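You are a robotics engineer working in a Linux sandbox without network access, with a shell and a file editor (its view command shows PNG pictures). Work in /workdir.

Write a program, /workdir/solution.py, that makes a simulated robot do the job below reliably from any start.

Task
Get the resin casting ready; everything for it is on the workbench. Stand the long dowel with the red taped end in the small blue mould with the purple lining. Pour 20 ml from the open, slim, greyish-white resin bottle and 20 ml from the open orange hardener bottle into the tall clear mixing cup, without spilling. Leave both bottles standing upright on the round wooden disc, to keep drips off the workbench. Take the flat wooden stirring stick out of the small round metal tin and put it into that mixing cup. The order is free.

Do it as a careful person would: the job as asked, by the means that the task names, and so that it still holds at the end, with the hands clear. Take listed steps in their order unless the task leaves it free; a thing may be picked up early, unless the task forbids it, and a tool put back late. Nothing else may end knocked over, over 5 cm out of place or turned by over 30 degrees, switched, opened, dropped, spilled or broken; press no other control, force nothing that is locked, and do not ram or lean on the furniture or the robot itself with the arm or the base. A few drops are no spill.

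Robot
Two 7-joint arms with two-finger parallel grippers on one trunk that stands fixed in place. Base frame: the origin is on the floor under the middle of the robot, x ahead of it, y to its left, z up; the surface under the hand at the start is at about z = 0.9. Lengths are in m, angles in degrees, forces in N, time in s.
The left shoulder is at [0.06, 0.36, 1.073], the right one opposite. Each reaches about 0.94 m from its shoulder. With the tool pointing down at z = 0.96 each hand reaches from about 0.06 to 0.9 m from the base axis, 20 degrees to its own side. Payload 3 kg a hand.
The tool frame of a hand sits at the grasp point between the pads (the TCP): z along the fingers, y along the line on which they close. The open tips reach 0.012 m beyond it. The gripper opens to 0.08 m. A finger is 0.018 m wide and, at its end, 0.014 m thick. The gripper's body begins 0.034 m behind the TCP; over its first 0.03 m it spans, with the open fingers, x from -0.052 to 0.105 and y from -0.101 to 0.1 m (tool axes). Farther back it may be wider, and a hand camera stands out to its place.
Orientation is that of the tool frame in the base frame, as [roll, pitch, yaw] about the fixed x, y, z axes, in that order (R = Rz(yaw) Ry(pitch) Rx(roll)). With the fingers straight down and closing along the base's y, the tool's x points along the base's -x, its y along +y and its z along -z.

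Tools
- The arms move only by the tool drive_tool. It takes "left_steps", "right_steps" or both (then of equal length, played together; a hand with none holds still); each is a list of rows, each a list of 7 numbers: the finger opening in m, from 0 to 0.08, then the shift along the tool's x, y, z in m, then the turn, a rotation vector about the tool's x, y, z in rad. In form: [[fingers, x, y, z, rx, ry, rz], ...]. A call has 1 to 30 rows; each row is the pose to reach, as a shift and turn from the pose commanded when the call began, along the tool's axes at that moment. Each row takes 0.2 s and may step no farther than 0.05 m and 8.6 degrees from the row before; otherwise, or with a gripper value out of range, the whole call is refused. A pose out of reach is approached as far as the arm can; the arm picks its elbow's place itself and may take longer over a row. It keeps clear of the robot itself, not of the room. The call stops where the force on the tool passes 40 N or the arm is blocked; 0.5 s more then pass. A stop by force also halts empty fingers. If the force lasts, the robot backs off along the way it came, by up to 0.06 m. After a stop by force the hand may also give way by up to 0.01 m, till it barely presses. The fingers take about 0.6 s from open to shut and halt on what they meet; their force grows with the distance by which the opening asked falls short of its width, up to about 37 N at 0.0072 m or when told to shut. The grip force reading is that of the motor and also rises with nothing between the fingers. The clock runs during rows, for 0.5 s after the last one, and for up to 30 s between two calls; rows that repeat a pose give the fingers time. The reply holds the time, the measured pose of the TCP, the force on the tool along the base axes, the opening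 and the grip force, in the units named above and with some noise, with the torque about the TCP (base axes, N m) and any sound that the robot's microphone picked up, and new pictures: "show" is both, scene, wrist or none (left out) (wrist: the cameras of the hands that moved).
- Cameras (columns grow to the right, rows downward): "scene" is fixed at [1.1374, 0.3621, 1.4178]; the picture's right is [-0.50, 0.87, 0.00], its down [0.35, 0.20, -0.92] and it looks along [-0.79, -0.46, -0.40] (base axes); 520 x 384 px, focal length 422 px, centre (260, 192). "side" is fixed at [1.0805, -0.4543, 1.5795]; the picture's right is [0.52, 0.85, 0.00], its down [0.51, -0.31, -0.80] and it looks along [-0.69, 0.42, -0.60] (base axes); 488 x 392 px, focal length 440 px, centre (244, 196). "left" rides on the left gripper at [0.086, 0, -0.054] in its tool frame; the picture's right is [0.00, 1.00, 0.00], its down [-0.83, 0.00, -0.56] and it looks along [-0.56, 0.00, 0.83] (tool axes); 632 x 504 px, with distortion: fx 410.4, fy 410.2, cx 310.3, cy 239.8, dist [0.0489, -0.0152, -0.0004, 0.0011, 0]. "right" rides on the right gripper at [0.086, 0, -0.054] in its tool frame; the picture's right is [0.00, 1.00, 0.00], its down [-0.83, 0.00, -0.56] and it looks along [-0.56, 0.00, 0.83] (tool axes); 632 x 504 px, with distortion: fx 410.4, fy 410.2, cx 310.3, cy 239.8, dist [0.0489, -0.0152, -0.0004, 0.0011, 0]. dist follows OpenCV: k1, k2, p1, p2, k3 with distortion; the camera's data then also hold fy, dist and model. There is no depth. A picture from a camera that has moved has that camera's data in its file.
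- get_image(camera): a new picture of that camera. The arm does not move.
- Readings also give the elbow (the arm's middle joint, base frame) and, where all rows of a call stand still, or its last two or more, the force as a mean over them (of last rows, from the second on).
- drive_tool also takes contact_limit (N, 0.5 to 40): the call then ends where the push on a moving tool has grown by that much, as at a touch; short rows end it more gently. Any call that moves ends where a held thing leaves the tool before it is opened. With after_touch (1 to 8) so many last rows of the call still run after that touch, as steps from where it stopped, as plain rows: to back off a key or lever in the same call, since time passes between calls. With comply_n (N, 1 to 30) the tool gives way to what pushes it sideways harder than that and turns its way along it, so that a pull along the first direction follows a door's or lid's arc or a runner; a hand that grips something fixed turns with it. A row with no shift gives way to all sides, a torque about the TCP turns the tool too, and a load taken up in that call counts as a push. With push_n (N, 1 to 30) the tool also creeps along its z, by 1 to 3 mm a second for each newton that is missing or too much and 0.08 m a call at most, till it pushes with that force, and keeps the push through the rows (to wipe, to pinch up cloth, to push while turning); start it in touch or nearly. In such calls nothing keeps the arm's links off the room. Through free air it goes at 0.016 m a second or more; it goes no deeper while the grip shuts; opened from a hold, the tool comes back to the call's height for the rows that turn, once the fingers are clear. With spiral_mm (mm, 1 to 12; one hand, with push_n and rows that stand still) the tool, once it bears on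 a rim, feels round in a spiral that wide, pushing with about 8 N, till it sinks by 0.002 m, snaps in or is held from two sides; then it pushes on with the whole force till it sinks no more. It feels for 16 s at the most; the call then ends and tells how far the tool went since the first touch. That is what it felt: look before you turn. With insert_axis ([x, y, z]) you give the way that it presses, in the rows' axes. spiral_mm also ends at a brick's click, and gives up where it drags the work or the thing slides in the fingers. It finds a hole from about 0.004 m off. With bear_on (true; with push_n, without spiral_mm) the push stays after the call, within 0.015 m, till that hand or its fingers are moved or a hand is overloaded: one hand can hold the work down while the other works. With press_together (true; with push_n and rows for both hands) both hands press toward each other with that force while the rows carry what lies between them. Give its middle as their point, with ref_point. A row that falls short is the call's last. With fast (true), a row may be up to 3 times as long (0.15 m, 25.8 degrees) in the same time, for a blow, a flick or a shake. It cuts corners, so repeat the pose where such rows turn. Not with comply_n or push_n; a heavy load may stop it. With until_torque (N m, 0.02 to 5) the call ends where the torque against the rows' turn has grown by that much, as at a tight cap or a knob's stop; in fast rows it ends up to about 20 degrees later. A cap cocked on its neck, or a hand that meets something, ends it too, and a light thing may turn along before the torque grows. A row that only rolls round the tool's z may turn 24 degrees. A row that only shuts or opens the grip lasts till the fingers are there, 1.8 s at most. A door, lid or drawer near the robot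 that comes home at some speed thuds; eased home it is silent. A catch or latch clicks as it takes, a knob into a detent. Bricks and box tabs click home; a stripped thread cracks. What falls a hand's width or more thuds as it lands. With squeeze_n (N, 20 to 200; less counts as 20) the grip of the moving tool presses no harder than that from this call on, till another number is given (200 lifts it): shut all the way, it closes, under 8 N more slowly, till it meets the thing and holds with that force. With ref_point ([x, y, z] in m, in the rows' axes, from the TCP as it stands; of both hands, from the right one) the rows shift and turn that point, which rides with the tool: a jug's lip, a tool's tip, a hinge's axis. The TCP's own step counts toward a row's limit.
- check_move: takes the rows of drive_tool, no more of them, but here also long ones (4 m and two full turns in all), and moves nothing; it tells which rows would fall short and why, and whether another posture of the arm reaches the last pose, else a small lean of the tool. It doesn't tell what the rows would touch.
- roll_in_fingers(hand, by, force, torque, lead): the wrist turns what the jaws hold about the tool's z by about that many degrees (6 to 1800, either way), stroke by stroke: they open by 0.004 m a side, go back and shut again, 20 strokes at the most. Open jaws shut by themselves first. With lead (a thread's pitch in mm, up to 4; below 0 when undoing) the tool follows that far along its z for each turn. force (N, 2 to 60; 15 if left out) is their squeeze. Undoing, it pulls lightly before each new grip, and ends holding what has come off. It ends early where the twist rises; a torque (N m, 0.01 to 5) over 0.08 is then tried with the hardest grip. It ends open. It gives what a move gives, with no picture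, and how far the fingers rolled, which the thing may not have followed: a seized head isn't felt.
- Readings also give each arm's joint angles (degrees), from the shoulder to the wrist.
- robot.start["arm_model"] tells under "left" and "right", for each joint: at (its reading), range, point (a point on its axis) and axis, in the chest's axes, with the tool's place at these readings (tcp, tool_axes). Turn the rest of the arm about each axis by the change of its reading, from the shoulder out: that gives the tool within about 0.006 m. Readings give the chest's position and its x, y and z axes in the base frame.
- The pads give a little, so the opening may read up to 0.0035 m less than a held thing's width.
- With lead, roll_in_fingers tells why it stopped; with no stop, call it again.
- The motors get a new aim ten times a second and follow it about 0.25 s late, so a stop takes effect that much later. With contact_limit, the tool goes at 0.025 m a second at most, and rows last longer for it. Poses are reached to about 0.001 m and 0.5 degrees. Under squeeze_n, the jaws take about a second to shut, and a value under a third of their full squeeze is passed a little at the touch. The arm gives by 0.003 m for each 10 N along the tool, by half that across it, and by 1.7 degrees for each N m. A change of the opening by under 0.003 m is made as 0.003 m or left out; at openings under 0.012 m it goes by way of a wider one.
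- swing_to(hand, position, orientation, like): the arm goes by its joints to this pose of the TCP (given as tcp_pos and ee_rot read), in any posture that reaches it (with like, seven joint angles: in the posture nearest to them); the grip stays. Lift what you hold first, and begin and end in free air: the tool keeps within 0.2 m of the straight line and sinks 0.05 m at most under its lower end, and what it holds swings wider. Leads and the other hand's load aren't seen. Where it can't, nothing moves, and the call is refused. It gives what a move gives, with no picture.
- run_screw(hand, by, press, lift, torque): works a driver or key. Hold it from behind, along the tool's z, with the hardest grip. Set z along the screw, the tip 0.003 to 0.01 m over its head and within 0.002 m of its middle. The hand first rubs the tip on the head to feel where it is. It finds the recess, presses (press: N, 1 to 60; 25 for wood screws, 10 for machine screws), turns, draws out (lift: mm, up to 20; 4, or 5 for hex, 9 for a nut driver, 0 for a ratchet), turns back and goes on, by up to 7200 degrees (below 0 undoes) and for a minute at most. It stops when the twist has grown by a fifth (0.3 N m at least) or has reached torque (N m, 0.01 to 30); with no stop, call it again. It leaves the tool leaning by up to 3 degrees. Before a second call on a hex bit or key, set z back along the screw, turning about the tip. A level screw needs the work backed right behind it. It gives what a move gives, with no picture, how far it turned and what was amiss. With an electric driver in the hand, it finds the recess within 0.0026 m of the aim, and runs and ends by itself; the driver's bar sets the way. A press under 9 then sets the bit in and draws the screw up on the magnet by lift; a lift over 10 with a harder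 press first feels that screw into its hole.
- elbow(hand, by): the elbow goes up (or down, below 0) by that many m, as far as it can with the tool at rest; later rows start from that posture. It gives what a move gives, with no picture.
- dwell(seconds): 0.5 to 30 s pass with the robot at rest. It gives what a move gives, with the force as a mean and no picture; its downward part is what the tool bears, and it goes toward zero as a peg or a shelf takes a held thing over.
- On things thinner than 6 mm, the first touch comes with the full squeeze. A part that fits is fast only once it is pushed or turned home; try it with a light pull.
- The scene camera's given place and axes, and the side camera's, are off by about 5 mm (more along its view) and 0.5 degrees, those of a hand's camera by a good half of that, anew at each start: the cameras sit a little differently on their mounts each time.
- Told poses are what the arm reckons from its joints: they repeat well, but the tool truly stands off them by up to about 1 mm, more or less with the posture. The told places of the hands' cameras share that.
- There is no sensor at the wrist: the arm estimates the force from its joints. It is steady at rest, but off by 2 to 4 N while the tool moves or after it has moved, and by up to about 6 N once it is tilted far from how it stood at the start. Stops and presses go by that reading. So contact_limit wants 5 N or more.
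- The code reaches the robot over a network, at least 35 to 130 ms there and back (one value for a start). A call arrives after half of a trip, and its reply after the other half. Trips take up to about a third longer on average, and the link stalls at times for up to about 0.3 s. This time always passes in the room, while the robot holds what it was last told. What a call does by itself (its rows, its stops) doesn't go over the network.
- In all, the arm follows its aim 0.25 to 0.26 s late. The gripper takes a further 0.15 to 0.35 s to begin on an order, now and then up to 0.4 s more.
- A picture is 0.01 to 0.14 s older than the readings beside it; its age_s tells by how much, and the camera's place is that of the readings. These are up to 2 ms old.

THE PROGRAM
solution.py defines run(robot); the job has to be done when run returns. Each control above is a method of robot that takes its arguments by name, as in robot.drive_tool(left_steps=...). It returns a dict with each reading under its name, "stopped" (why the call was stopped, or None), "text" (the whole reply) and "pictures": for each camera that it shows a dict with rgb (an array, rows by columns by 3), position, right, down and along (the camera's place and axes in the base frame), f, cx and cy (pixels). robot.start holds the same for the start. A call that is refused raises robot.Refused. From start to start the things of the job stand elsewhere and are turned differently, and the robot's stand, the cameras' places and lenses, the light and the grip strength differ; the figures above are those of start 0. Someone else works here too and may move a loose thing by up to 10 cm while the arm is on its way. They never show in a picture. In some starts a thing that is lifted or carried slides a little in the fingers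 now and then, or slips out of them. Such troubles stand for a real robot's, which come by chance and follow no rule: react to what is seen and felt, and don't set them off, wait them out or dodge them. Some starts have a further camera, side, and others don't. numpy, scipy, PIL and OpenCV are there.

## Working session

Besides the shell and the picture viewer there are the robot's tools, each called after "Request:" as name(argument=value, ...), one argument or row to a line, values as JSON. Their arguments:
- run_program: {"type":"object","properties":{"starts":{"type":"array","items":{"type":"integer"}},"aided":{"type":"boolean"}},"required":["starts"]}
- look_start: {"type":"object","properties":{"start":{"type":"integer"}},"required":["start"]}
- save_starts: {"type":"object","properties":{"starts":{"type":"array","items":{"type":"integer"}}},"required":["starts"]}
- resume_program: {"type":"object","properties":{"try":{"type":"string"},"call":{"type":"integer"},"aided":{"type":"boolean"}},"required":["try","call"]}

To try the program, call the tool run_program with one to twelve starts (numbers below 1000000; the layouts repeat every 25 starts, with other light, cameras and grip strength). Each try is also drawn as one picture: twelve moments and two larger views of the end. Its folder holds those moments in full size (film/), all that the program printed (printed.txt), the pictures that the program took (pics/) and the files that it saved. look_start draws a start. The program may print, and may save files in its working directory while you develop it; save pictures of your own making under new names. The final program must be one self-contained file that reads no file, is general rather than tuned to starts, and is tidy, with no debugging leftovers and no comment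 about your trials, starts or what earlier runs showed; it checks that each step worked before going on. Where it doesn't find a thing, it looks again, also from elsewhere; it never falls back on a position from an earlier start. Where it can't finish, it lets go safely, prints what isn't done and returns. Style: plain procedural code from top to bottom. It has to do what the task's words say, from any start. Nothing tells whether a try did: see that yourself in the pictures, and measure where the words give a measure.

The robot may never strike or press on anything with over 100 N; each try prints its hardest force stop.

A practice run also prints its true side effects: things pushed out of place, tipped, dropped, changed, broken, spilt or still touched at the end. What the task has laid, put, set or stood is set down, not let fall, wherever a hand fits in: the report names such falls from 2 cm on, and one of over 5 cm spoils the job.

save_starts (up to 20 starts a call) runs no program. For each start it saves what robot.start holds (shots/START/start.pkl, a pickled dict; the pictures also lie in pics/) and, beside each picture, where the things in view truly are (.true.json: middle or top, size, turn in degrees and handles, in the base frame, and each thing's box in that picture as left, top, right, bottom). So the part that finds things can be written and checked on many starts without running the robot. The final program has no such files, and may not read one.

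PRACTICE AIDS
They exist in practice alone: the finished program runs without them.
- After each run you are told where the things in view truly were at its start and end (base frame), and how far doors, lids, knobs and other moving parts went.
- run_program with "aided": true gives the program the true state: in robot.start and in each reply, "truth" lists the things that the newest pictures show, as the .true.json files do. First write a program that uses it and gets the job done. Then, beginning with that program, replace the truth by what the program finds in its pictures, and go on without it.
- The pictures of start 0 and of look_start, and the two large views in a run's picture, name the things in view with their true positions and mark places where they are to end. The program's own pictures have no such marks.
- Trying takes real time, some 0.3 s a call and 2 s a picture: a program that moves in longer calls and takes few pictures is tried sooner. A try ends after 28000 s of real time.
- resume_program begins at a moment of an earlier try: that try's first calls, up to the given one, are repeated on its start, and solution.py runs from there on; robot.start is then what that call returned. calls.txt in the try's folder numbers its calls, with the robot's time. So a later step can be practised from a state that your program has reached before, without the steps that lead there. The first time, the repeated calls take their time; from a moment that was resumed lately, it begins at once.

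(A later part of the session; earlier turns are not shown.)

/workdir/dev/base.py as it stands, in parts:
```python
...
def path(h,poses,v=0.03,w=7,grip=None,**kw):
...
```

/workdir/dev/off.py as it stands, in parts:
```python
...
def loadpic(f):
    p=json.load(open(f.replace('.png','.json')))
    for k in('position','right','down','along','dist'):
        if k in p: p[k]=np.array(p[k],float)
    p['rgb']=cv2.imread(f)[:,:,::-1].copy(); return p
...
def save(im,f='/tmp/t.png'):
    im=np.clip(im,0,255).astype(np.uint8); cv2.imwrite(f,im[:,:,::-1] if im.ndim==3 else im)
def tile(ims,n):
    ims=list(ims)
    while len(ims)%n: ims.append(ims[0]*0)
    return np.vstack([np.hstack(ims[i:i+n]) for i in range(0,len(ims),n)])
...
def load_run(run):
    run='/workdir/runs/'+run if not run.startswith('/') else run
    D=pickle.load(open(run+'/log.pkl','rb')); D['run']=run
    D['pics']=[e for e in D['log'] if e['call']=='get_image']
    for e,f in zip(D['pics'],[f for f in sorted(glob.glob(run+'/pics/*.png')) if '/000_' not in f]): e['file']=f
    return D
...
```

```bash
cd /workdir; cat src/p3_find.py
```

```text
# ---------------------------------------------------------------- finding things

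def ring_kernel(radius, step, width):
    """Weights along a ring, and the ring's outward direction along rows and columns."""
    n = int((radius + 3 * width) / step) + 1
    rows, cols = np.mgrid[-n:n + 1, -n:n + 1] * step
    r = np.hypot(rows, cols) + 1e-9
    weight = np.exp(-0.5 * ((r - radius) / width) ** 2)
    return [(weight * k / weight.sum()).astype(np.float32) for k in (1, rows / r, cols / r)]


def ring_mean(image, radius, step, width=None):
    return cv2.filter2D(image, -1, ring_kernel(radius, step, width or 0.7 * step)[0], borderType=cv2.BORDER_CONSTANT)


def ring_edge(image, seen, radius, step, contrast):
    """From -1 to 1: how much of a ring round each point is an edge with the higher values outside."""
    image = blur(image, 0.7)
    slopes = np.gradient(image)
    size = np.hypot(*slopes) + contrast
    kernels = ring_kernel(radius, step, 0.7 * step)[1:]
    return sum(cv2.filter2D(s * seen / size, -1, k, borderType=cv2.BORDER_CONSTANT) for s, k in zip(slopes, kernels))


def cup_evidence(view, pixels, seen, step):
    """The cup's rim is a thin, bluish line."""
    blue = sample(-view['red'] - view['yellow'], pixels)
    line = np.tanh((blur(blue, 0.0007 / step) - blur(blue, 0.002 / step)) / 0.012) * seen
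    inner, rim, outer = (ring_mean(line, CUP_RADIUS + d, step) for d in (-0.003, 0, 0.003))
    return rim - np.maximum(inner, outer)


def disc_evidence(view, pixels, seen, step):
    """The disc's top is lighter than its side and its shadow."""
    return -ring_edge(sample(view['light'], pixels), seen, DISC_RADIUS - 0.001, step, 0.02)


def tin_evidence(view, pixels, seen, step):
    """The tin's mouth is dark and colourless."""
    dark = sample(above(view['light'], -0.8, -1.2) * above(view['yellow'], -0.6, -0.45), pixels) * seen
    edge = ring_edge(sample(view['light'], pixels), seen, TIN_RADIUS - 0.001, step, 0.05)
    return np.maximum(edge, 0) * ring_mean(dark, 0.017, step, 0.004)


def mould_evidence(view, pixels, seen, step):
    """The mould's lining is a purple ring round a dark hole."""
    purple = sample(above(view['yellow'], -0.5, -0.7) * above(view['red'], -0.05, 0.1), pixels) * seen
    dark = sample(above(view['light'], -0.6, -1.1), pixels) * seen
    ring = ring_mean(purple, 0.0205, step, 0.002) - ring_mean(purple, 0.028, step, 0.002)
    return ring * ring_mean(dark, 0.005, step, 0.003)


RINGS = {'cup': (cup_evidence, (CUP_RADIUS, CUP_HEIGHT), 0.001),
         'disc': (disc_evidence, (DISC_RADIUS, DISC_HEIGHT), 0.0015),
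         'tin': (tin_evidence, (TIN_RADIUS, TIN_HEIGHT), 0.001),
         'mould': (mould_evidence, (MOULD_RADIUS, MOULD_TOP - 0.002), 0.001)}


def best_place(total, weight, grid, views):
    """The place with the best evidence over the views that show it, and that evidence."""
    score = total / np.maximum(weight, min(2.5, 0.8 * len(views)))
    place = grid[np.unravel_index(np.argmax(score), score.shape)]
    return at_height(place, BENCH).astype(float), float(score.max())


def find_ring(name, views, area):
    """The foot of a round thing, found by the ring that its top makes at its own height."""
    evidence, (radius, height), step = RINGS[name]
    grid = level_grid(np.add(area, np.array([-1, 1, -1, 1]) * radius), step, BENCH + height)
    total, weight = np.zeros((2,) + grid.shape[:2])
    for view in views:
        pixels = project(view, grid)
        seen = cv2.erode((sample(view['free'], pixels) > 0.99).astype(np.float32), np.ones((7, 7)))
        if seen.any():
            box = ndimage.find_objects(seen.astype(int))[0]
            total[box] += evidence(view, pixels[box], seen[box], step)
            weight[box] += ring_mean(seen[box], radius, step)
    return best_place(total, weight, grid, views)


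def bottle_cue(name, view):
    """From 0 to 1 for each pixel: how much it looks like the lower part of that bottle."""
    red, yellow = view['red'], view['yellow']
    if name == 'resin':
        return above(red, -0.11, -0.18) * above(red, -0.45, -0.35) * above(yellow, -0.12, -0.2) * above(yellow, -0.6, -0.45)
    return above(red, 0.1, 0.22) * above(red, 0.95, 0.75) * above(yellow, -0.15, 0.0)


def find_bottle(name, views, area):
    """The foot of a slim upright column of the bottle's colour, with other colours beside and before it."""
    grid = level_grid(area, 0.003, BENCH)
    heights = (0.01, 0.03, 0.05, 0.07, 0.09) if name == 'resin' else (0.008, 0.018, 0.028)
    total, weight = np.zeros((2,) + grid.shape[:2])
    for view in views:
        cue = blur(bottle_cue(name, view), 1.0)
        front = unit((view['eye'] - grid) * [1, 1, 0] + 1e-6)
        side = np.cross(front, UP)

        def shade(across, forward, levels):
            return np.mean([sample(cue, project(view, grid + across * side + forward * front + h * UP)) for h in levels], 0)

        seen = np.prod([sample(view['free'], project(view, grid + h * UP)) for h in (heights[0], heights[-1])], 0)
        inside = (shade(0.013, 0, heights) + shade(-0.013, 0, heights) + shade(0, 0.014, heights[:1])) / 3
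        outside = (shade(0.028, 0, heights[::2]) + shade(-0.028, 0, heights[::2]) + shade(0, 0.03, [0])) / 3
        total += seen * (inside - 1.2 * outside)
        weight += seen
    return best_place(total, weight, grid, views)


def bottle_outline(foot, axis, eye, radius, heights):
    """Points on the outline of a bottle's body as seen from eye, and the outward direction at each.

    foot and axis may hold many poses. The points go up both sides, then along the front of the foot."""
    foot, axis = foot[..., None, :], axis[..., None, :]
    offset = eye - foot
    front = offset - (offset * axis).sum(-1, keepdims=True) * axis
    graze = np.arccos(np.minimum(radius / np.linalg.norm(front, axis=-1, keepdims=True), 1))
    front = unit(front)
    side = np.cross(axis, front)
    share = np.r_[np.ones(len(heights)), -np.ones(len(heights)), np.linspace(-0.7, 0.7, 9)][:, None]
    level = np.r_[heights, heights, np.full(9, 0.0012)][:, None]
    on_foot = (np.abs(share) < 1)
    radial = np.cos(share * graze) * front + np.sin(share * graze) * side
    points = foot + level * axis + (radius - 0.0008 * on_foot) * radial
    out = unit(np.cross(np.where(on_foot, np.cross(axis, radial), axis), points - eye))
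    return points, out * np.sign((out * (radial - on_foot * axis)).sum(-1, keepdims=True))


def outline_fit(name, view, foot, axis, width):
    """For each point of a bottle's outline: how clear its edge is in the picture, and whether it is in view."""
    if name == 'resin':
        image, radius, heights = -view['red'] - view['yellow'], BOTTLE[1, 0], np.linspace(0.006, 0.07, 12)
    else:
        image, radius, heights = view['red'] + 0.5 * view['yellow'], BOTTLE[1, 0] - 0.0005, np.linspace(0.005, 0.035, 12)
    points, out = bottle_outline(foot, axis, view['eye'], radius, heights)
    out = out * width * np.linalg.norm(points - view['eye'], axis=-1, keepdims=True) / view['K'][0, 0]
    inner, outer = project(view, points - out), project(view, points + out)
    image = blur(image, 0.5 * width)
    seen = (sample(view['free'], inner) > 0.99) & (sample(view['free'], outer) > 0.99)
    return np.tanh((sample(image, inner) - sample(image, outer)) / 0.25) * seen, seen


def fit_bottle(name, views, foot):
    """Refine a standing bottle's place by its outline."""
    for reach, width in ((0.008, 3.0), (0.002, 1.5)):
        feet = level_grid(around(foot, reach), reach / 6, foot[2]).reshape(-1, 3)
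        score = sum(outline_fit(name, view, feet, UP[None], width)[0].mean(-1) for view in views)
        foot = feet[np.argmax(score)].astype(float)
    return foot


def find(name, views, area=WORK_AREA):
    """The foot of one of the round things and how sure that is, from 0 to 1."""
    if name in RINGS:
        return find_ring(name, views, area)
    foot, score = find_bottle(name, views, area)
    return fit_bottle(name, views, foot), score


def strip(view, image, starts, ends, shares, offset):
    """The image along segments and to either side of them by offset, and which of these points are in view."""
    points = starts[:, None] + shares[:, None] * (ends - starts)[:, None]
    side = offset * unit(np.cross((ends - starts)[:, None], points - view['eye']))
    pixels = [project(view, points + k * side) for k in (0, -1, 1)]
    return *(sample(image, p) for p in pixels), sample(view['free'], pixels[0]) > 0.99


def tape_cue(view):
    return above(view['red'], 0.3, 0.7) * above(view['yellow'], 0.0, -0.15)


def dowel_fit(views, tips, ends):
    """For segments from the taped tip to the bare end: how well the tape and the bare wood show along them."""
    taped = TAPE_LENGTH / DOWEL_LENGTH
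    tape, tape_seen, wood, wood_seen = np.zeros((4, len(tips)))
    for view in views:
        red = tape_cue(view)
        mid, left, right, seen = strip(view, red, tips, ends, np.linspace(0.005, taped - 0.005, 10), 0.008)
        beyond = strip(view, red, tips, ends, np.array([-0.02, -0.01, taped + 0.01, taped + 0.02]), 0.008)[0]
        tape += ((mid - np.maximum(left, right) - 0.5 * beyond.mean(-1, keepdims=True)) * seen).mean(-1)
        tape_seen += seen.mean(-1)
        pale = blur(view['light'] - view['red'] - view['yellow'], 1.0)
        mid, left, right, seen = strip(view, pale, tips, ends, np.linspace(taped + 0.02, 0.99, 24), 0.005)
        wood += (np.tanh((mid - 0.5 * (left + right) - 0.5 * np.abs(left - right)) / 0.3) * seen).mean(-1)
        wood_seen += seen.mean(-1)
    least = min(1.5, 0.8 * len(views))
    return tape / np.maximum(tape_seen, least), wood / np.maximum(wood_seen, least)


def find_dowel(views, area=WORK_AREA):
    """The taped tip and the bare end of the dowel where it lies, and how sure that is."""
    grid = level_grid(area, 0.002, BENCH + DOWEL_RADIUS)
    reds, seens = zip(*[(sample(tape_cue(v), p), sample(v['free'], p)) for v in views for p in [project(v, grid)]])
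    labels, count = ndimage.label(np.sum(np.multiply(reds, seens), 0) > 0.3 * np.maximum(np.sum(seens, 0), 1))
    best = (None, None, 0.0)
    for label in range(1, count + 1):
        blob = grid[labels == label]
        if not 25 < len(blob) < 300:
            continue
        ways = np.array([heading(a) for a in np.arange(0, 360, 0.5)])
        tips = blob.mean(0) - 0.5 * TAPE_LENGTH * ways
        k = np.argmax(np.sum(dowel_fit(views, tips, tips + DOWEL_LENGTH * ways), 0))
        tip, way = tips[k], ways[k]
        for reach in (0.006, 0.002):
            along, near, far = (g.reshape(-1, 1) for g in np.meshgrid(*[np.linspace(-reach, reach, 9)] * 3))
            side = np.cross(UP, way)
            tips, ways = tip + along * way + near * side, unit(DOWEL_LENGTH * way + (far - near) * side)
            tape, wood = dowel_fit(views, tips, tips + DOWEL_LENGTH * ways)
            k = np.argmax(tape + wood)
            tip, way = tips[k], ways[k]
        if min(tape[k], wood[k]) > best[2]:
            best = (tip, tip + DOWEL_LENGTH * way, min(tape[k], wood[k]))
    return best


def stick_fit(views, feet, ways):
    """For sticks that lean with a flat face up: how clear the edges of their upper half are."""
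    across = unit(np.cross(ways, UP))[:, None]
    line = feet[:, None] + np.linspace(0.06, STICK_LENGTH - 0.006, 10)[:, None] * ways[:, None]
    tip = (feet + STICK_LENGTH * ways)[:, None]
    edges = np.concatenate([line + 0.5 * STICK_WIDTH * across, line - 0.5 * STICK_WIDTH * across, tip, tip], 1)
    out = np.concatenate([across.repeat(10, 1), -across.repeat(10, 1), ways[:, None].repeat(2, 1)], 1)
    total, weight = np.zeros((2, len(feet)))
    for view in views:
        inner, outer = project(view, edges - 0.0015 * out), project(view, edges + 0.0015 * out)
        wood = above(sample(view['light'], inner), -1.1, -0.8) * above(sample(view['yellow'], inner), -0.3, -0.2)
        step = np.linalg.norm(sample(view['log'], inner) - sample(view['log'], outer), axis=-1)
        seen = (sample(view['free'], inner) > 0.99) & (sample(view['free'], outer) > 0.99)
        total += (np.tanh(step / 0.25) * wood * seen).mean(-1)
        weight += seen.mean(-1)
    return total / np.maximum(weight, min(1.5, 0.8 * len(views)))


def find_stick(views, tin):
    """The foot and direction of the stick that leans on the tin's rim, and how sure that is."""
    best = np.array([180.0, 0.0, 72.0])
    for spans, counts in (((180, 30, 14), (91, 7, 8)), ((4, 10, 4), (9, 9, 9))):
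        tries = np.stack(np.meshgrid(*[b + np.linspace(-s, s, n) for b, s, n in zip(best, spans, counts)]), -1).reshape(-1, 3)
        on_rim, skew, slope = np.radians(np.minimum(tries, [720, 90, 89])).T
        rests = tin + np.stack([np.cos(on_rim), np.sin(on_rim), 0 * slope], -1) * (TIN_RADIUS - 0.003) + TIN_HEIGHT * UP
        ways = np.stack([np.cos(on_rim + skew) * np.cos(slope), np.sin(on_rim + skew) * np.cos(slope), np.sin(slope)], -1)
        feet = rests - ways * (TIN_HEIGHT - 0.004) / ways[:, 2:]
        score = stick_fit(views, feet, ways) * (np.linalg.norm((feet - tin)[:, :2], axis=1) < TIN_RADIUS)
        k = np.argmax(score)
        best = tries[k]
    return feet[k], ways[k], float(score[k])


def ground_cue(view):
    """The pixels that show the bench top or flat things of wood or blue paper on it."""
    red, yellow, light = view['red'], view['yellow'], view['light']
    wood = (np.abs(red - 0.01) < 0.14) & (np.abs(yellow - 0.06) < 0.24) & (light > -0.9)
    glare = (np.abs(red) < 0.12) & (yellow > -0.24) & (yellow < 0) & (light > 0.1)
    paper = (np.abs(red + 0.52) < 0.1) & (np.abs(yellow + 0.47) < 0.1) & (light > -0.4)
    return cv2.morphologyEx((wood | glare | paper).astype(np.float32), cv2.MORPH_OPEN, np.ones((7, 7)))


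def clutter_heights(views):
    """A height map of what stands on the bench: a place is empty where some view looks through it onto the ground."""
    floor = level_grid(WORK_AREA, CELL, BENCH)
    grounds = [ground_cue(view) * view['free'] for view in views]
    bare = np.sum([sample(ground, project(view, floor)) for view, ground in zip(views, grounds)], 0) > 1.5
    outline = cv2.convexHull(cv2.findNonZero(ndimage.binary_opening(bare, iterations=3).astype(np.uint8)))
    bench = cv2.erode(cv2.fillConvexPoly(np.zeros(bare.shape, np.float32), outline, 1), np.ones((3, 3)))
    heights, rising = np.zeros(bare.shape), bench > 0
    for height in np.arange(0.02, 0.17, 0.01):
        grid = floor + height * UP
        empty, seen = np.zeros((2,) + bare.shape)
        for view, ground in zip(views, grounds):
            pixels = project(view, grid)
            behind = grid + (grid - view['eye']) * height / (view['eye'][2] - BENCH - height)
            cells = ((behind - floor[0, 0])[..., 1::-1] / CELL).astype(np.float32)
            empty += sample(ground, pixels)
            seen += sample(view['free'], pixels) * sample(bench, cells)
        filled = rising & (seen > 1.5) & (empty < 0.5)
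        heights[filled] = height
        rising = ndimage.binary_dilation(filled, iterations=2)
    return heights
```

```bash
cd /workdir; cat src/p4_plan.py src/p5_move.py
```

```text
# ---------------------------------------------------------------- planning

def box_shell(*spans):
    """Points on the faces of a box, given by its spans along x, y and z."""
    points = np.stack(np.meshgrid(*[np.linspace(a, b, int((b - a) / 0.014) + 2) for a, b in spans]), -1).reshape(-1, 3)
    return points[np.isclose(points[..., None], spans).any((1, 2))]


def column(foot, radius, height):
    """Points on the wall of an upright cylinder."""
    return np.vstack([circle(foot + h * UP, radius, int(700 * radius)) for h in np.arange(height, 0, -0.01)])


# The gripper's body, its plug, the camera with its stalk, and the wrist, in the tool's axes.
HAND = np.vstack([box_shell((-0.028, 0.028), (-0.101, 0.101), (-0.11, -0.035)),
                  box_shell((-0.055, -0.028), (-0.02, 0.02), (-0.085, -0.042)),
                  box_shell((0.072, 0.115), (-0.022, 0.022), (-0.095, -0.048)),
                  box_shell((0.028, 0.072), (-0.015, 0.015), (-0.11, -0.075)),
                  circle([0, 0, -0.11], 0.088, 36), circle([0, 0, -0.15], 0.088, 36),
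                  *[circle([0, 0, z], 0.05, 18) for z in np.arange(-0.29, -0.16, 0.03)]])
LINK_RADIUS = 0.055


def arm_model(start, hand):
    """An arm's joints as twists in the base frame, with its tool's pose at the joint angles 'at'."""
    told = start['arm_model'][hand]
    chest = frame(start['chest position'], np.array(start['chest axes']).T)
    points, axes = carried(chest, told['point']), unit(told['axis']) @ chest[:3, :3].T
    twists = np.zeros((7, 4, 4))
    twists[:, :3, :3], twists[:, :3, 3] = np.cross(np.eye(3), axes[:, None]), np.cross(points, axes)
    tool = chest @ frame(told['tcp'], Rotation.from_matrix(np.array(told['tool_axes']).T).as_matrix())
    return SimpleNamespace(at=np.radians(told['at']), limits=np.radians(told['range']).T, twists=twists, tool=tool,
                           points=np.c_[points, np.ones(7)], axes=np.c_[axes, np.zeros(7)])


def forward(arm, joints):
    """The tool's pose, and a point and the axis of each joint."""
    angle = (joints - arm.at)[:, None, None]
    links = np.eye(4) + np.sin(angle) * arm.twists + (1 - np.cos(angle)) * arm.twists @ arm.twists
    for i in range(1, 7):
        links[i] = links[i - 1] @ links[i]
    return links[6] @ arm.tool, *(np.einsum('nij,nj->ni', links[:, :3], v) for v in (arm.points, arm.axes))


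def inverse(arm, pose, joints):
    """Joint angles near the given ones that bring the tool to a pose, or None."""
    low, high = arm.limits
    for _ in range(40):
        tool, points, axes = forward(arm, joints)
        error = np.concatenate([pose[:3, 3] - tool[:3, 3], 0.3 * cv2.Rodrigues(pose[:3, :3] @ tool[:3, :3].T)[0][:, 0]])
        if np.abs(error).max() < 0.001:
            return joints
        jacobian = np.hstack([np.cross(axes, tool[:3, 3] - points), 0.3 * axes]).T
        freedom = np.clip(np.minimum(joints - low, high - joints) / 0.5, 0.02, 1)
        step = freedom * (jacobian.T @ np.linalg.solve((jacobian * freedom) @ jacobian.T + 1e-4 * np.eye(6), error))
        joints = np.clip(joints + step * min(1, 0.4 / np.abs(step).max()), low + 0.03, high - 0.03)
    return None


def postures(arm, pose):
    """Some sets of joint angles, all with the elbow raised, that bring the tool to a pose."""
    seeds = [np.radians([-0.8 * swivel, 0, swivel, 110, 0, 80, arm.limits[:, 6].mean() * 180 / np.pi + roll])
             for swivel in (-45, 0, 45) for roll in (-70, 70)]
    found = []
    for joints in (inverse(arm, pose, seed) for seed in seeds):
        if joints is not None and all(np.abs(joints - other).max() > 0.3 for other in found):
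            found.append(joints)
    return found


def forearm(arm, joints):
    """The centres of balls that fill an arm from its elbow to its wrist."""
    _, points, axes = forward(arm, joints)
    return [share * points[3] + (1 - share) * points[4] + across * axes[5]
            for share in (0, 0.2, 0.4, 0.7, 1) for across in (-0.075, 0, 0.075)]


def arm_surface(arm, joints):
    """Points on the outside of a whole arm."""
    tool, points, axes = forward(arm, joints)
    centres = [*forearm(arm, joints), *np.linspace(points[1] - 0.2 * UP, points[1], 5), *np.linspace(points[1], points[3], 7),
               points[1] - 0.075 * axes[1], points[1] + 0.075 * axes[1]]
    ball = LINK_RADIUS * unit(box_shell(*[(-0.025, 0.025)] * 3))
    return np.vstack([carried(tool, HAND), *[centre + ball for centre in centres]])


def hand_room(poses, obstacles, load):
    """The least distance of the hand and its load from the obstacles, and of the hand from the bench top."""
    shape = np.vstack([HAND, load])
    points = np.array([carried(pose, shape) for pose in poses])
    distance = obstacles.query(points.reshape(-1, 3), distance_upper_bound=0.04)[0].min()
    return min(distance, 0.01 + points[:, :len(HAND), 2].min() - BENCH, 0.04)


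def rehearse(arm, joints, poses, obstacles):
    """How far, at the least, the joints stay from their limits and the links from the obstacles along these poses."""
    slack, centres = 180.0, []
    for pose in poses:
        joints = inverse(arm, pose, joints)
        if joints is None:
            return 0.0, 0.0
        unstretched = joints[3] - np.radians(30)
        slack = min(slack, np.degrees(min(unstretched, *(joints - arm.limits[0]), *(arm.limits[1] - joints))))
        centres.append(forearm(arm, joints))
    centres = np.vstack(centres)
    return slack, min(obstacles.query(centres, distance_upper_bound=0.1)[0].min(), centres[:, 2].min() - BENCH) - LINK_RADIUS


def ranked(arm, paths, obstacles, joints=None, load=np.zeros((0, 3))):
    """The paths that the arm can follow without touching anything, best first, as (merit, key, posture at the start).

    paths maps keys to lists of poses. Without joints, the arm may take any posture at a path's start."""
    found = []
    for key, path in paths.items():
        poses = in_steps(path, 0.03, 12)
        room = hand_room(poses, obstacles, load)
        if room < 0.006:
            continue
        for start in postures(arm, path[0]) if joints is None else [joints]:
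            slack, link_room = rehearse(arm, start, poses, obstacles)
            if slack > 5 and link_room > 0.006:
                found.append((1 / (20 / slack + 0.03 / min(room, link_room)), key, start))
    return sorted(found, key=lambda entry: -entry[0])

# ---------------------------------------------------------------- moving and looking

class Trouble(Exception):
    """A step did not work out."""


def tool_pose(job, hand):
    return frame(job.now[hand + '_tcp_pos'], Rotation.from_euler('xyz', job.now[hand + '_ee_rot'], degrees=True).as_matrix())


def joint_angles(job, hand):
    return np.radians(job.now[hand + '_joint angles'])


def finger_gap(job, hand):
    return job.now[hand + '_gripper_width']


def play(job, hand, poses, **options):
    """Drive through poses, one for each row; tells why the arm stopped early, or None."""
    for first in range(0, len(poses), 30):
        to_tool = np.linalg.inv(tool_pose(job, hand))
        steps = [to_tool @ pose for pose in poses[first:first + 30]]
        rows = [[job.opening[hand], *step[:3, 3].tolist(), *rotvec(step[:3, :3]).tolist()] for step in steps]
        job.now = job.robot.drive_tool(**{hand + '_steps': rows}, **options)
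        if job.now['stopped']:
            return job.now['stopped']
        distance, angle = gap(tool_pose(job, hand), poses[first + len(rows) - 1])
        if distance > 0.006 or angle > 2.5:
            return f'it fell short by {distance:.3f} m and {angle:.0f} degrees'
    return None


def move(job, hand, *path, pace=0.04, swing=7, **options):
    """Go through the poses of a path in straight lines; pace and swing are the most that a row shifts and turns."""
    poses = in_steps([tool_pose(job, hand), *path], pace, swing)
    stopped = play(job, hand, poses + poses[-1:], **options)
    if stopped:
        raise Trouble(f'the {hand} arm stopped: {stopped}')


def set_fingers(job, hand, opening):
    job.opening[hand] = opening
    play(job, hand, [tool_pose(job, hand)] * 3)


def swing_to(job, hand, pose, joints):
    """Go by the joints to a pose high above the bench."""
    job.now = job.robot.swing_to(hand=hand, position=pose[:3, 3].tolist(), like=np.degrees(joints).tolist(),
                                 orientation=Rotation.from_matrix(pose[:3, :3]).as_euler('xyz', degrees=True).tolist())
    if job.now['stopped']:
        raise Trouble(f"the {hand} arm stopped: {job.now['stopped']}")


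def touch_down(job, hand, depth):
    """Lower the tool until it meets something, by depth at the most, and ease off; tells whether it met something."""
    lowest = shifted(tool_pose(job, hand), -depth * UP)
    rest = job.now[hand + '_wrist_force'][2]
    for _ in range(4):
        stopped = play(job, hand, in_steps([tool_pose(job, hand), lowest], 0.0015, 5), contact_limit=6)
        push = job.now[hand + '_wrist_force'][2] - rest
        #DEV
        print('   touch', hand, stopped, round(push, 1), tool_pose(job, hand)[:3, 3].round(4))
        #END
        if not stopped or push > 3:
            break
    return bool(stopped)


def side(hand):
    return 1 if hand == 'left' else -1


def other(hand):
    return 'right' if hand == 'left' else 'left'


def park(job, hand):
    """Bring a hand that is clear of the things to its resting place, high up at its own side."""
    pose = frame([0.38, 0.55 * side(hand), 1.33], aim(0, 90))
    if gap(tool_pose(job, hand), pose)[0] > 0.01:
        if tool_pose(job, hand)[2, 3] < HOVER - 0.01:
            move(job, hand, raised(tool_pose(job, hand), HOVER))
        swing_to(job, hand, pose, np.radians([-15, -35, -15, 118, -10, 92, -28]))


def look(job, hand):
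    view = make_view(job.robot.get_image(camera=hand)['pictures'][hand], finger_gap(job, hand), job.mount[hand])
    tint(view, job.bench[hand])
    return view


def survey(job, hand):
    """Picture a hand's half of the bench from all round; the first survey also calibrates its camera."""
    park(job, other(hand))
    park(job, hand)
    job.opening[hand] = 0.08
    views = []
    for x, y, azimuth, pitch in SURVEY:
        move(job, hand, frame([x, y * side(hand), SURVEY_HEIGHT], aim(azimuth * side(hand), pitch)), pace=0.045, swing=8)
        views.append(make_view(job.robot.get_image(camera=hand)['pictures'][hand], 0.08, np.zeros(6)))
    if hand not in job.mount:
        job.mount[hand] = calibrate(views)
    for view in views:
        view['eye'], view['axes'] = mounted(view, job.mount[hand])
    job.bench[hand] = bench_colour(views)
    for view in views:
        tint(view, job.bench[hand])
    return views


def locate(job, hand, views, name):
    """The foot of one of the round things; where a hand's survey doesn't show it, the other hand looks too."""
    foot, score = find(name, views, HALVES[hand])
    if score < SURE[name]:
        foot, score = find(name, survey(job, other(hand)) + survey(job, hand), WORK_AREA)
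    #DEV
    print('   locate', name, foot.round(4), round(score, 2), dev_error(job, name, foot))
    #END
    if score < SURE[name]:
        raise Trouble(f'the {name} is not to be found')
    return foot


def clutter_points(views):
    heights = clutter_heights(views)
    floor = level_grid(WORK_AREA, CELL, BENCH)
    return np.vstack([floor[heights >= h - 1e-6] + h * UP for h in np.arange(0.01, 0.17, 0.01)])


def without(points, foot, radius):
    return points[np.linalg.norm((points - foot)[:, :2], axis=1) > radius]


def choose(job, hand, paths, obstacles, what, free_start=False, load=np.zeros((0, 3))):
    """The key of the best path and the posture at its start."""
    others = arm_surface(job.arm[other(hand)], joint_angles(job, other(hand)))
    found = ranked(job.arm[hand], paths, cKDTree(np.vstack([*obstacles, others])),
                   None if free_start else joint_angles(job, hand), load)
    #DEV
    print('   choose', what, len(found), [(round(m, 2), k) for m, k, q in found[:2]])
    #END
    if not found:
        raise Trouble(f'there is no clear way to {what}')
    return found[0][1:]


def watch(job, hand, target):
    """Bring a free hand to where its camera sees a place from its own side, clear of the other arm."""
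    paths = {}
    for azimuth in range(30, 151, 15):
        for pitch in (65, 80):
            axes = aim(-azimuth * side(hand), pitch)
            eye = at_height(target - 0.33 * heading(-azimuth * side(hand)), BENCH + 0.27)
            pose = frame(eye - axes @ CAMERA, axes)
            paths[azimuth, pitch] = [raised(pose, SURVEY_HEIGHT), pose]
    key, joints = choose(job, hand, paths, [], 'watch', free_start=True)
    job.opening[hand] = 0.08
    swing_to(job, hand, paths[key][0], joints)
    move(job, hand, paths[key][1])
```

```bash
cd /workdir; cat src/p6_pour.py src/p7_rods.py; cat dev/hooks.py dev/x1.py dev/off.py dev/build.sh
```

```text
# ---------------------------------------------------------------- the bottles

# The tool's pose in a bottle's axes: from behind and above, with the camera underneath, facing the bottle.
BOTTLE_GRIP = frame([-0.001, 0, 0.089], aim(0, 55))
CARRY = BENCH + 0.165


def standing(foot, azimuth):
    return frame(foot, turn(UP, azimuth))


def backed_off(pose):
    """A pose that holds a standing bottle, drawn back till the fingers are clear of it."""
    return shifted(pose, 0.025 * UP - 0.055 * unit(pose[:3, 2] * [1, 1, 0]))


def grab_paths(foot):
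    paths = {}
    for azimuth in range(-60, 196, 15):
        grasp = standing(foot, azimuth) @ BOTTLE_GRIP
        paths[azimuth] = [raised(backed_off(grasp), HOVER), backed_off(grasp), grasp, shifted(grasp, (CARRY - foot[2]) * UP)]
    return paths


def pouring(cup, way, tilt):
    """A bottle's pose at some tilt, with its lip over the cup and its body just clear of the rim.

    way gives the azimuth toward which it tilts and how far it is spun about its own axis."""
    azimuth, spin = way
    sin, cos = np.sin(np.radians(tilt)), np.cos(np.radians(tilt))
    neck, length = BOTTLE[-1]
    bulge = BOTTLE[1, 0] - neck
    to_rim = min(length, (CUP_RADIUS - 0.008 + bulge * cos) / max(sin, 0.01))
    lip = cup - 0.008 * heading(azimuth) + (CUP_HEIGHT + 0.021 + bulge * sin + to_rim * max(cos, 0)) * UP
    axes = turn(UP, azimuth) @ turn([0, 1, 0], tilt)
    return frame(lip - axes @ [neck, 0, length], axes @ turn(UP, spin))


def pour_paths(start, grip, cup):
    paths = {}
    for way in [(azimuth, spin) for azimuth in range(30, 161, 10) for spin in (-35, -20, 0, 25)]:
        poses = [pouring(cup, way, tilt) @ grip for tilt in (0, 15, 30, 60, 98)]
        paths[way] = [start, raised(poses[0], start[2, 3]), *poses]
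    return paths


def place_paths(start, grip, spots):
    paths = {}
    for index, spot in enumerate(spots):
        for azimuth in range(0, 196, 15):
            down = standing(spot, azimuth) @ grip
            paths[index, azimuth] = [start, raised(down, start[2, 3]), down, backed_off(down), raised(backed_off(down), HOVER)]
    return paths

# ---------------------------------------------------------------- the stick and the dowel

def leaning(foot, azimuth, lean):
    """A rod's pose: its z runs up the rod, which leans toward azimuth, and its x points out of its upper side."""
    return frame(foot, turn(UP, azimuth) @ turn([0, 1, 0], lean) @ turn(UP, 180))


def along(pose, distance):
    return shifted(pose, distance * pose[:3, 2])


def fingers(opening):
    """Points on the fingers, in the tool's axes."""
    return np.array([(x, sign * (opening / 2 + y), z) for x in (-0.009, 0.009) for sign in (-1, 1)
                     for z in np.linspace(-0.03, 0.012, 6) for y in (0, 0.017 - 0.25 * z)])


def stick_grip(flip):
    """The tool's pose in the stick's axes: over its upper end, with the pads on its flat faces."""
    return frame([0, 0, STICK_LENGTH - 0.007], turn(UP, 90 + flip) @ aim(0, 90))


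def stick_grab_paths(stick):
    paths = {}
    for flip in (0, 180):
        grasp = stick @ stick_grip(flip)
        out = along(grasp, -0.085)
        paths[flip] = [raised(out, HOVER), out, grasp, out, raised(out, HOVER)]
    return paths


def stick_place_paths(grip, cup):
    paths = {}
    for key in [(azimuth, lean, spin) for azimuth in range(0, 360, 30) for lean in (15, 22) for spin in range(0, 360, 45)]:
        azimuth, lean, spin = key
        stick = leaning(cup - 0.014 * heading(azimuth) + 0.004 * UP, azimuth, lean) @ frame([0, 0, 0], turn(UP, spin))
        out = along(stick, 0.075) @ grip
        paths[key] = [raised(out, HOVER), out, along(stick, 0.012) @ grip, stick @ grip]
    return paths


def dowel_grip(spot, tilt, flip):
    """The tool's pose in the axes of the lying dowel, with the finger tips just above the bench top."""
    axes = turn([0, 1, 0], tilt - 90) @ turn(UP, flip)
    tips = 0.009 * abs(np.sin(np.radians(tilt))) + 0.001 - DOWEL_RADIUS
    return frame(np.array([tips, 0, spot]) - 0.012 * axes[:, 2], axes)


def dowel_grab_paths(dowel):
    paths = {}
    for key in [(spot, tilt, flip) for spot in np.arange(0.02, 0.231, 0.015) for tilt in (-28, -15, 0, 15, 28) for flip in (0, 180)]:
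        grasp = dowel @ dowel_grip(*key)
        paths[key] = [raised(grasp, HOVER), shifted(grasp, 0.05 * UP), grasp]
    return paths


def dowel_poses(mould, azimuth):
    """The dowel's poses over the mould, in it, and leaning on its rim."""
    inside = leaning(mould - 0.006 * heading(azimuth) + 0.018 * UP, azimuth, 16)
    return along(inside, 0.055), inside, leaning(mould - 0.011 * heading(azimuth) + 0.018 * UP, azimuth, 30)


def dowel_place_paths(grip, mould):
    paths = {}
    for azimuth in range(-180, 180, 15):
        over, inside, leant = (pose @ grip for pose in dowel_poses(mould, azimuth))
        away = along(leant, -0.06)
        paths[azimuth] = [shifted(over, 0.13 * UP), over, inside, leant, away, shifted(away, 0.15 * UP)]
    return paths

import pickle, time, traceback
np.set_printoptions(precision=4, suppress=True, linewidth=200)
NAMES = {'cup': 'mixing cup', 'disc': 'round table top', 'tin': 'stick tin', 'mould': 'silicone mould', 'resin': 'resin bottle',
         'hardener': 'hardener bottle', 'dowel': 'taped dowel', 'stick': 'stirring stick'}
class Spy:
    def __init__(self, robot):
        self.robot = robot; self.start = robot.start; self.Refused = robot.Refused; self.T = {}; self.log = []; self.n = 0; self.now = robot.start; self.tag = ''
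        self.take('start', {}, robot.start)
    def take(self, name, kw, r):
        if 'clock' in r and 'left_tcp_pos' in r: self.now = r
        t = r.get('truth') or []
        if isinstance(t, dict): t = t['things']
        for o in t: self.T[o['name']] = o
        self.log.append(dict(n=self.n, call=name, cam=kw.get('camera'), tag=self.tag, truth=t,
                             now={k: v for k, v in self.now.items() if k.startswith(('left', 'right', 'clock'))}, text=r.get('text') if r.get('stopped') else None))
    def __getattr__(self, name):
        def call(**kw):
            self.n += 1
            r = getattr(self.robot, name)(**kw); self.take(name, kw, r)
            for line in (r.get('text') or '').split('\n'):
                if 'sound' in line.lower() or 'heard' in line.lower(): print('   [%d] %s' % (self.n, line))
            return r
        return call
def dev_error(job, name, foot):
    o = job.robot.T.get(NAMES[name]) if isinstance(job.robot, Spy) else None
    return '' if o is None else ((foot - o['centre'])[:2] * 1000).round(1)
def dev_truth(job, name): return job.robot.T[NAMES[name]]
def dev_tag(job, tag):
    if isinstance(job.robot, Spy): job.robot.tag = tag
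def dev_run(robot, body):
    spy = Spy(robot)
    job = SimpleNamespace(robot=spy, now=robot.start, opening={h: min(0.08, robot.start[h + '_gripper_width']) for h in ('left', 'right')}, mount={}, bench={},
                          arm={h: arm_model(robot.start, h) for h in ('left', 'right')})
    try: body(job)
    except Exception: print(traceback.format_exc()[-700:])
    pickle.dump(dict(log=spy.log, mount=job.mount, bench=job.bench), open('log.pkl', 'wb'))
    print('clock', spy.now['clock'], 'calls', spy.n)
def body(job):
    survey(job,'left')
    for i,name in enumerate(('resin','hardener')):
        dev_tag(job,'survey'); views=survey(job,'right')
        foot,cup,disc=(locate(job,'right',views,n) for n in (name,'cup','disc'))
        clutter=without(clutter_points(views),foot,0.05); O=[clutter,column(cup,CUP_RADIUS,CUP_HEIGHT)]
        paths=grab_paths(foot); az,q=choose(job,'right',paths,O,'grab',True)
        hover,near,grasp,lifted=paths[az]
        swing_to(job,'right',hover,q); move(job,'right',near)
        dev_tag(job,name+' near'); v=look(job,'right'); print('   near',dev_error(job,name,fit_bottle(name,[v],foot)))
        t=at_height(dev_truth(job,name)['centre'],BENCH)
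        if np.linalg.norm(t-foot)>0.005: print('MOVED',t-foot); return
        move(job,'right',grasp,pace=0.015); dev_tag(job,name+' at'); look(job,'right'); set_fingers(job,'right',0); 
        dev_tag(job,name+' shut'); look(job,'right')
        move(job,'right',lifted,pace=0.02); dev_tag(job,name+' lifted'); look(job,'right')
        paths=pour_paths(tool_pose(job,'right'),BOTTLE_GRIP,cup); way,_=choose(job,'right',paths,O,'pour')
        move(job,'right',*paths[way][1:3],pace=0.03); dev_tag(job,name+' level'); look(job,'right')
        watch(job,'left',cup); dev_tag(job,name+' cup'); v=look(job,'left'); c,sc=find('cup',[v],around(cup,0.13)); print('   cup',dev_error(job,'cup',c),round(sc,2))
        if np.linalg.norm(c-cup)>0.008 and sc>0.5: print('CUP MOVED',c-cup); return
        P=lambda t: pouring(cup,way,t)@BOTTLE_GRIP
        for tilt,hold in ((66,4),(73,4),(78,4),(82,4),(82,12),(86,4),(90,1)):
            ups=[P(t) for t in np.r_[np.arange(7,tilt-8,7),tilt-8]]
            move(job,'right',*ups,swing=7.1)
            if tilt==66:
                dev_tag(job,name+' cup tilted'); v=look(job,'left'); c,sc=find('cup',[v],around(cup,0.13)); print('   cup',dev_error(job,'cup',c),round(sc,2))
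            play(job,'right',[P(tilt-8+2*k) for k in(1,2,3,4)]+[P(tilt)]*(5*hold-4 if hold<5 else 26))
            if hold>5: job.robot.dwell(seconds=6)
            if tilt==86: dev_tag(job,name+' stream'); look(job,'left')
            move(job,'right',*ups[::-1],P(0),swing=8.1)
            dev_tag(job,f'{name} level {tilt} {hold}'); look(job,'right')
            if tilt in(82,90): look(job,'left')
        park(job,'left')
        spots=[disc+DISC_HEIGHT*UP+0.055*heading(a) for a in range(0,360,45)]
        if i: spots=[s for s in spots if np.linalg.norm(s-first)>0.09]
        start=raised(tool_pose(job,'right'),CARRY+0.089); move(job,'right',start)
        paths=place_paths(start,BOTTLE_GRIP,spots); key,_=choose(job,'right',paths,O,'place'); first=spots[key[0]]
        _,over,down,back,up=paths[key]
        move(job,'right',over,shifted(down,0.03*UP),pace=0.03); dev_tag(job,name+' over disc'); look(job,'right')
        move(job,'right',shifted(down,0.006*UP),pace=0.01); touch_down(job,'right',0.012)
        set_fingers(job,'right',0.08); move(job,'right',back,pace=0.015); dev_tag(job,name+' placed'); look(job,'right'); print(dev_truth(job,name),first); move(job,'right',up)
def run(robot): dev_run(robot,body)
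import json,glob,pickle,os,sys,time
for f in sorted(glob.glob('/workdir/src/p*.py')): exec(compile(open(f).read(),f,'exec'))
np.set_printoptions(precision=4,suppress=True,linewidth=200)
def loadpic(f):
    p=json.load(open(f.replace('.png','.json')))
    for k in('position','right','down','along','dist'):
        if k in p: p[k]=np.array(p[k],float)
    p['rgb']=cv2.imread(f)[:,:,::-1].copy(); return p
def truth(s):
    T={}
    for f in glob.glob(f'/workdir/shots/{s%25}/pics/*.true.json'):
        for o in json.load(open(f))['things']: T[o['name']]=o
    return T
def start_of(s): return pickle.load(open(f'/workdir/shots/{s%25}/start.pkl','rb'))
def sno(run): return int(run.split('start')[-1])
def save(im,f='/tmp/t.png'):
    im=np.clip(im,0,255).astype(np.uint8); cv2.imwrite(f,im[:,:,::-1] if im.ndim==3 else im)
def tile(ims,n):
    ims=list(ims)
    while len(ims)%n: ims.append(ims[0]*0)
    return np.vstack([np.hstack(ims[i:i+n]) for i in range(0,len(ims),n)])
NAMES={'cup':'mixing cup','disc':'round table top','tin':'stick tin','mould':'silicone mould','resin':'resin bottle','hardener':'hardener bottle'}
OLD=['/workdir/runs/007_start3']+[f'/workdir/runs/008_start{s}' for s in(1,4,5,6,8,9,10,11,13,14)]
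def first_survey(run,hand,n=8):
    fs=sorted(f for f in glob.glob(run+f'/pics/*_{hand}.png') if '000_' not in f)[:n]
    V=[make_view(loadpic(f),0.08,np.zeros(6)) for f in fs]
    c='/workdir/dev/cache_'+os.path.basename(run)+hand+'.pkl'
    if os.path.exists(c): M=pickle.load(open(c,'rb'))
    else: M=calibrate(V); pickle.dump(M,open(c,'wb'))
    for v in V: v['eye'],v['axes']=mounted(v,M)
    B=bench_colour(V)
    for v in V: tint(v,B)
    return V,M,B
def load_run(run):
    run='/workdir/runs/'+run if not run.startswith('/') else run
    D=pickle.load(open(run+'/log.pkl','rb')); D['run']=run
    D['pics']=[e for e in D['log'] if e['call']=='get_image']
    for e,f in zip(D['pics'],[f for f in sorted(glob.glob(run+'/pics/*.png')) if '/000_' not in f]): e['file']=f
    return D
def entry_tool(e,h): return frame(e['now'][h+'_tcp_pos'],Rotation.from_euler('xyz',e['now'][h+'_ee_rot'],degrees=True).as_matrix())
def entry_view(D,e):
    h=e['cam']; f=e['file']
    v=make_view(loadpic(f),e['now'][h+'_gripper_width'],D['mount'][h]); tint(v,D['bench'][h]); return v
def entry_truth(e,name):
    o=[o for o in e['truth'] if o['name']==NAMES.get(name,name)]; return o[0] if o else None
NAMES.update(dowel='taped dowel',stick='stirring stick')
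#!/bin/bash
# usage: build.sh final | build.sh dev [extra files]
cd /workdir
if [ "$1" = final ]; then cat src/p*.py | sed '/^ *#DEV/,/^ *#END/d' > solution.py
else shift; cat src/p*.py dev/hooks.py "$@" > solution.py; fi
python3 -c "import ast;ast.parse(open('solution.py').read())" && wc -l solution.py
```

```bash
cd /workdir; cat > /tmp/a.py <<'E'
exec(open('/workdir/dev/off.py').read())
D=load_run('009_start7')
for e in D['pics']: print(e['n'],e['cam'],e['tag'],os.path.basename(e['file']), end=' | ')
E=[e for e in D['pics'] if e['cam']=='right' and 'level' in e['tag']]
save(tile([loadpic(e['file'])['rgb'] for e in (E[0],E[5],E[8],E[13])],2))
E
python3 /tmp/a.py; cat /tmp/lv.py | head -60
```

```text
4 left  005_left.png | 6 left  007_left.png | 8 left  009_left.png | 10 left  012_left.png | 12 left  014_left.png | 14 left  017_left.png | 16 left  019_left.png | 18 left  022_left.png | 21 right survey 026_right.png | 23 right survey 028_right.png | 25 right survey 031_right.png | 27 right survey 033_right.png | 29 right survey 036_right.png | 31 right survey 038_right.png | 33 right survey 040_right.png | 35 right survey 043_right.png | 38 right resin near 047_right.png | 40 right resin at 049_right.png | 42 right resin shut 052_right.png | 44 right resin lifted 054_right.png | 46 right resin level 057_right.png | 49 left resin cup 060_left.png | 51 left resin cup tilted 063_left.png | 54 right resin level 66 4 067_right.png | 58 right resin level 73 4 072_right.png | 62 right resin level 78 4 078_right.png | 66 right resin level 82 4 083_right.png | 67 left resin level 82 4 084_left.png | 72 right resin level 82 12 092_right.png | 73 left resin level 82 12 093_left.png | 76 left resin stream 097_left.png | 78 right resin level 86 4 099_right.png | 82 right resin level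 90 1 104_right.png | 83 left resin level 90 1 105_left.png | 88 right resin over disc 111_right.png | 96 right resin placed 120_right.png | 100 right survey 125_right.png | 102 right survey 127_right.png | 104 right survey 129_right.png | 106 right survey 131_right.png | 108 right survey 134_right.png | 110 right survey 136_right.png | 112 right survey 138_right.png | 114 right survey 140_right.png | 117 right hardener near 144_right.png | 119 right hardener at 146_right.png | 121 right hardener shut 148_right.png | 123 right hardener lifted 150_right.png | 125 right hardener level 153_right.png | 128 left hardener cup 156_left.png | 130 left hardener cup tilted 158_left.png | 133 right hardener level 66 4 162_right.png | 137 right hardener level 73 4 167_right.png | 141 right hardener level 78 4 171_right.png | 145 right hardener level 82 4 176_right.png | 146 left hardener level 82 4 177_left.png | 151 right hardener level 82 12 183_right.png | 152 left hardener level 82 12 184_left.png | 155 left hardener stream 188_left.png | 157 right hardener level 86 4 190_right.png | 161 right hardener level 90 1 194_right.png | 162 left hardener level 90 1 195_left.png | 167 right hardener over disc 201_right.png | 175 right hardener placed 210_right.png | exec(open('/workdir/dev/off.py').read())
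from scipy.optimize import minimize
def nudged(pose,x):
    """poses: shift x[:3] and turn x[3:5] (about x,y) about the grip point"""
    x=np.atleast_2d(x); axis=unit(np.c_[x[:,4],x[:,3],np.ones(len(x))])
    foot=x[:,:3]+BOTTLE_GRIP[2,3]*(UP-axis)
    return carried(pose,foot),axis@pose[:3,:3].T
def edge_score(view,image,feet,axes,width):
    points,out=bottle_outline(feet,axes,view['eye'],0.0208,np.linspace(0.006,0.092,16))
    out=out*width*np.linalg.norm(points-view['eye'],axis=-1,keepdims=True)/view['K'][0,0]
    step=np.linalg.norm(sample(image,project(view,points-out))-sample(image,project(view,points+out)),axis=-1)
    w=np.r_[np.ones(32),np.full(9,2.0)]
    return np.tanh(step/0.3)@w/w.sum()
def fit_held(view,pose):
    x=np.zeros(5)
    for width,spans,counts in ((5,(0.005,0.006,0.016,0,0.16),(3,9,21,1,7)),(2.5,(0.004,0.0015,0.003,0.02,0.05),(5,5,7,5,7))):
        image=blur(view['log'],0.5*width)
        tries=x+np.stack(np.meshgrid(*[np.linspace(-s,s,n) for s,n in zip(spans,counts)]),-1).reshape(-1,5)
        x=tries[np.argmax(edge_score(view,image,*nudged(pose,tries),width))]
    image=blur(view['log'],0.8); sc=np.array([0.001,0.0003,0.0005,0.005,0.015])
    r=minimize(lambda d:-edge_score(view,image,*nudged(pose,x+d*sc),1.5)[0],np.zeros(5),method='Nelder-Mead',options=dict(initial_simplex=np.vstack([np.zeros(5),np.eye(5)]),xatol=0.02,fatol=1e-4))
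    x=x+r.x*sc; f,a=nudged(pose,x)
    return x,-r.fun,f[0],a[0]
if __name__=='__main__':
  R={}
  for s in(1,7,8,13,14):
    D=load_run(f'009_start{s}')
    for name in('resin','hardener'):
      L=[]
      for e in D['pics']:
        if e['cam']=='right' and e['tag'].startswith(name) and e['tag'].split()[1] in('shut','lifted','level','over'):
            v=entry_view(D,e); B=entry_tool(e,'right')@np.linalg.inv(BOTTLE_GRIP); t=time.time(); x,sc,f,a=fit_held(v,B); L.append(np.r_[x[:3]*1000,np.degrees(x[3:]),sc]); R[s,name,e['tag']]=(f,a)
      L=np.array(L)
      if len(L)>3: print(s,name,'shut',L[0].round(1),'lift',L[1].round(1),'lev',L[2:-1].mean(0).round(1),'sd',L[2:-1].std(0).round(2),'disc',L[-1].round(1))
  print(time.time()-t); pickle.dump(R,open('/tmp/R.pkl','wb'))
```

View /tmp/t.png

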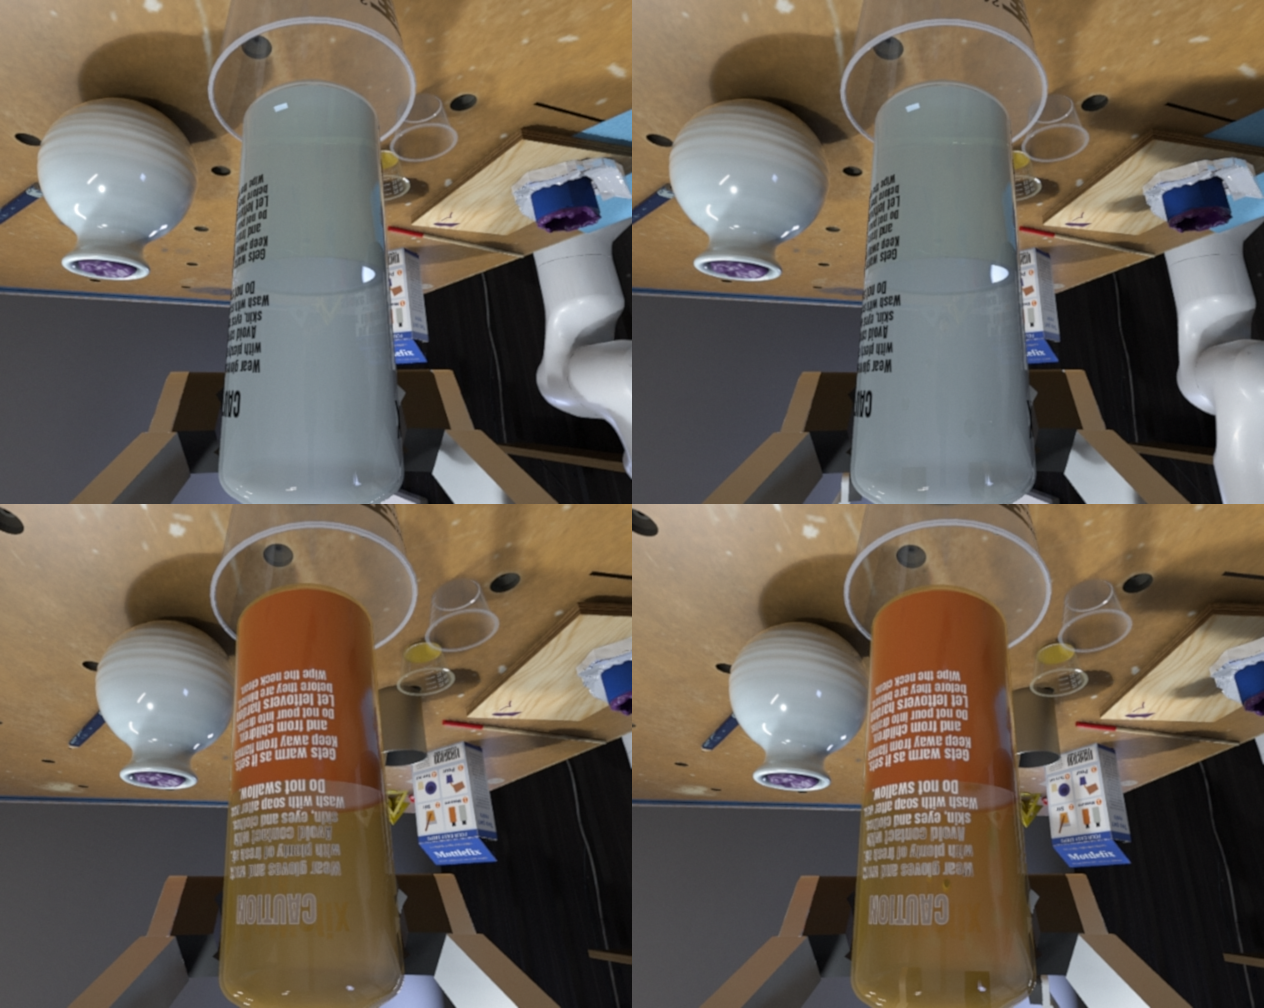

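```bash
cd /workdir; cat > /tmp/a.py <<'E'
exec(open('/workdir/dev/off.py').read())
ims=[]
for name in('resin','hardener'):
  for s in (0,1,7,8,13,14):
    D=load_run(f'009_start{s}')
    E=[e for e in D['pics'] if e['cam']=='right' and e['tag'].startswith(name+' level')] or [e for e in D['pics'] if e['cam']=='right' and e['tag'].startswith(name+' at')]
    ims.append(loadpic(E[-1]['file'])['rgb'][40:,195:425] if E else np.zeros((464,230,3)))
save(tile(ims,6))
E
python3 /tmp/a.py
```

```text
(no output)
```

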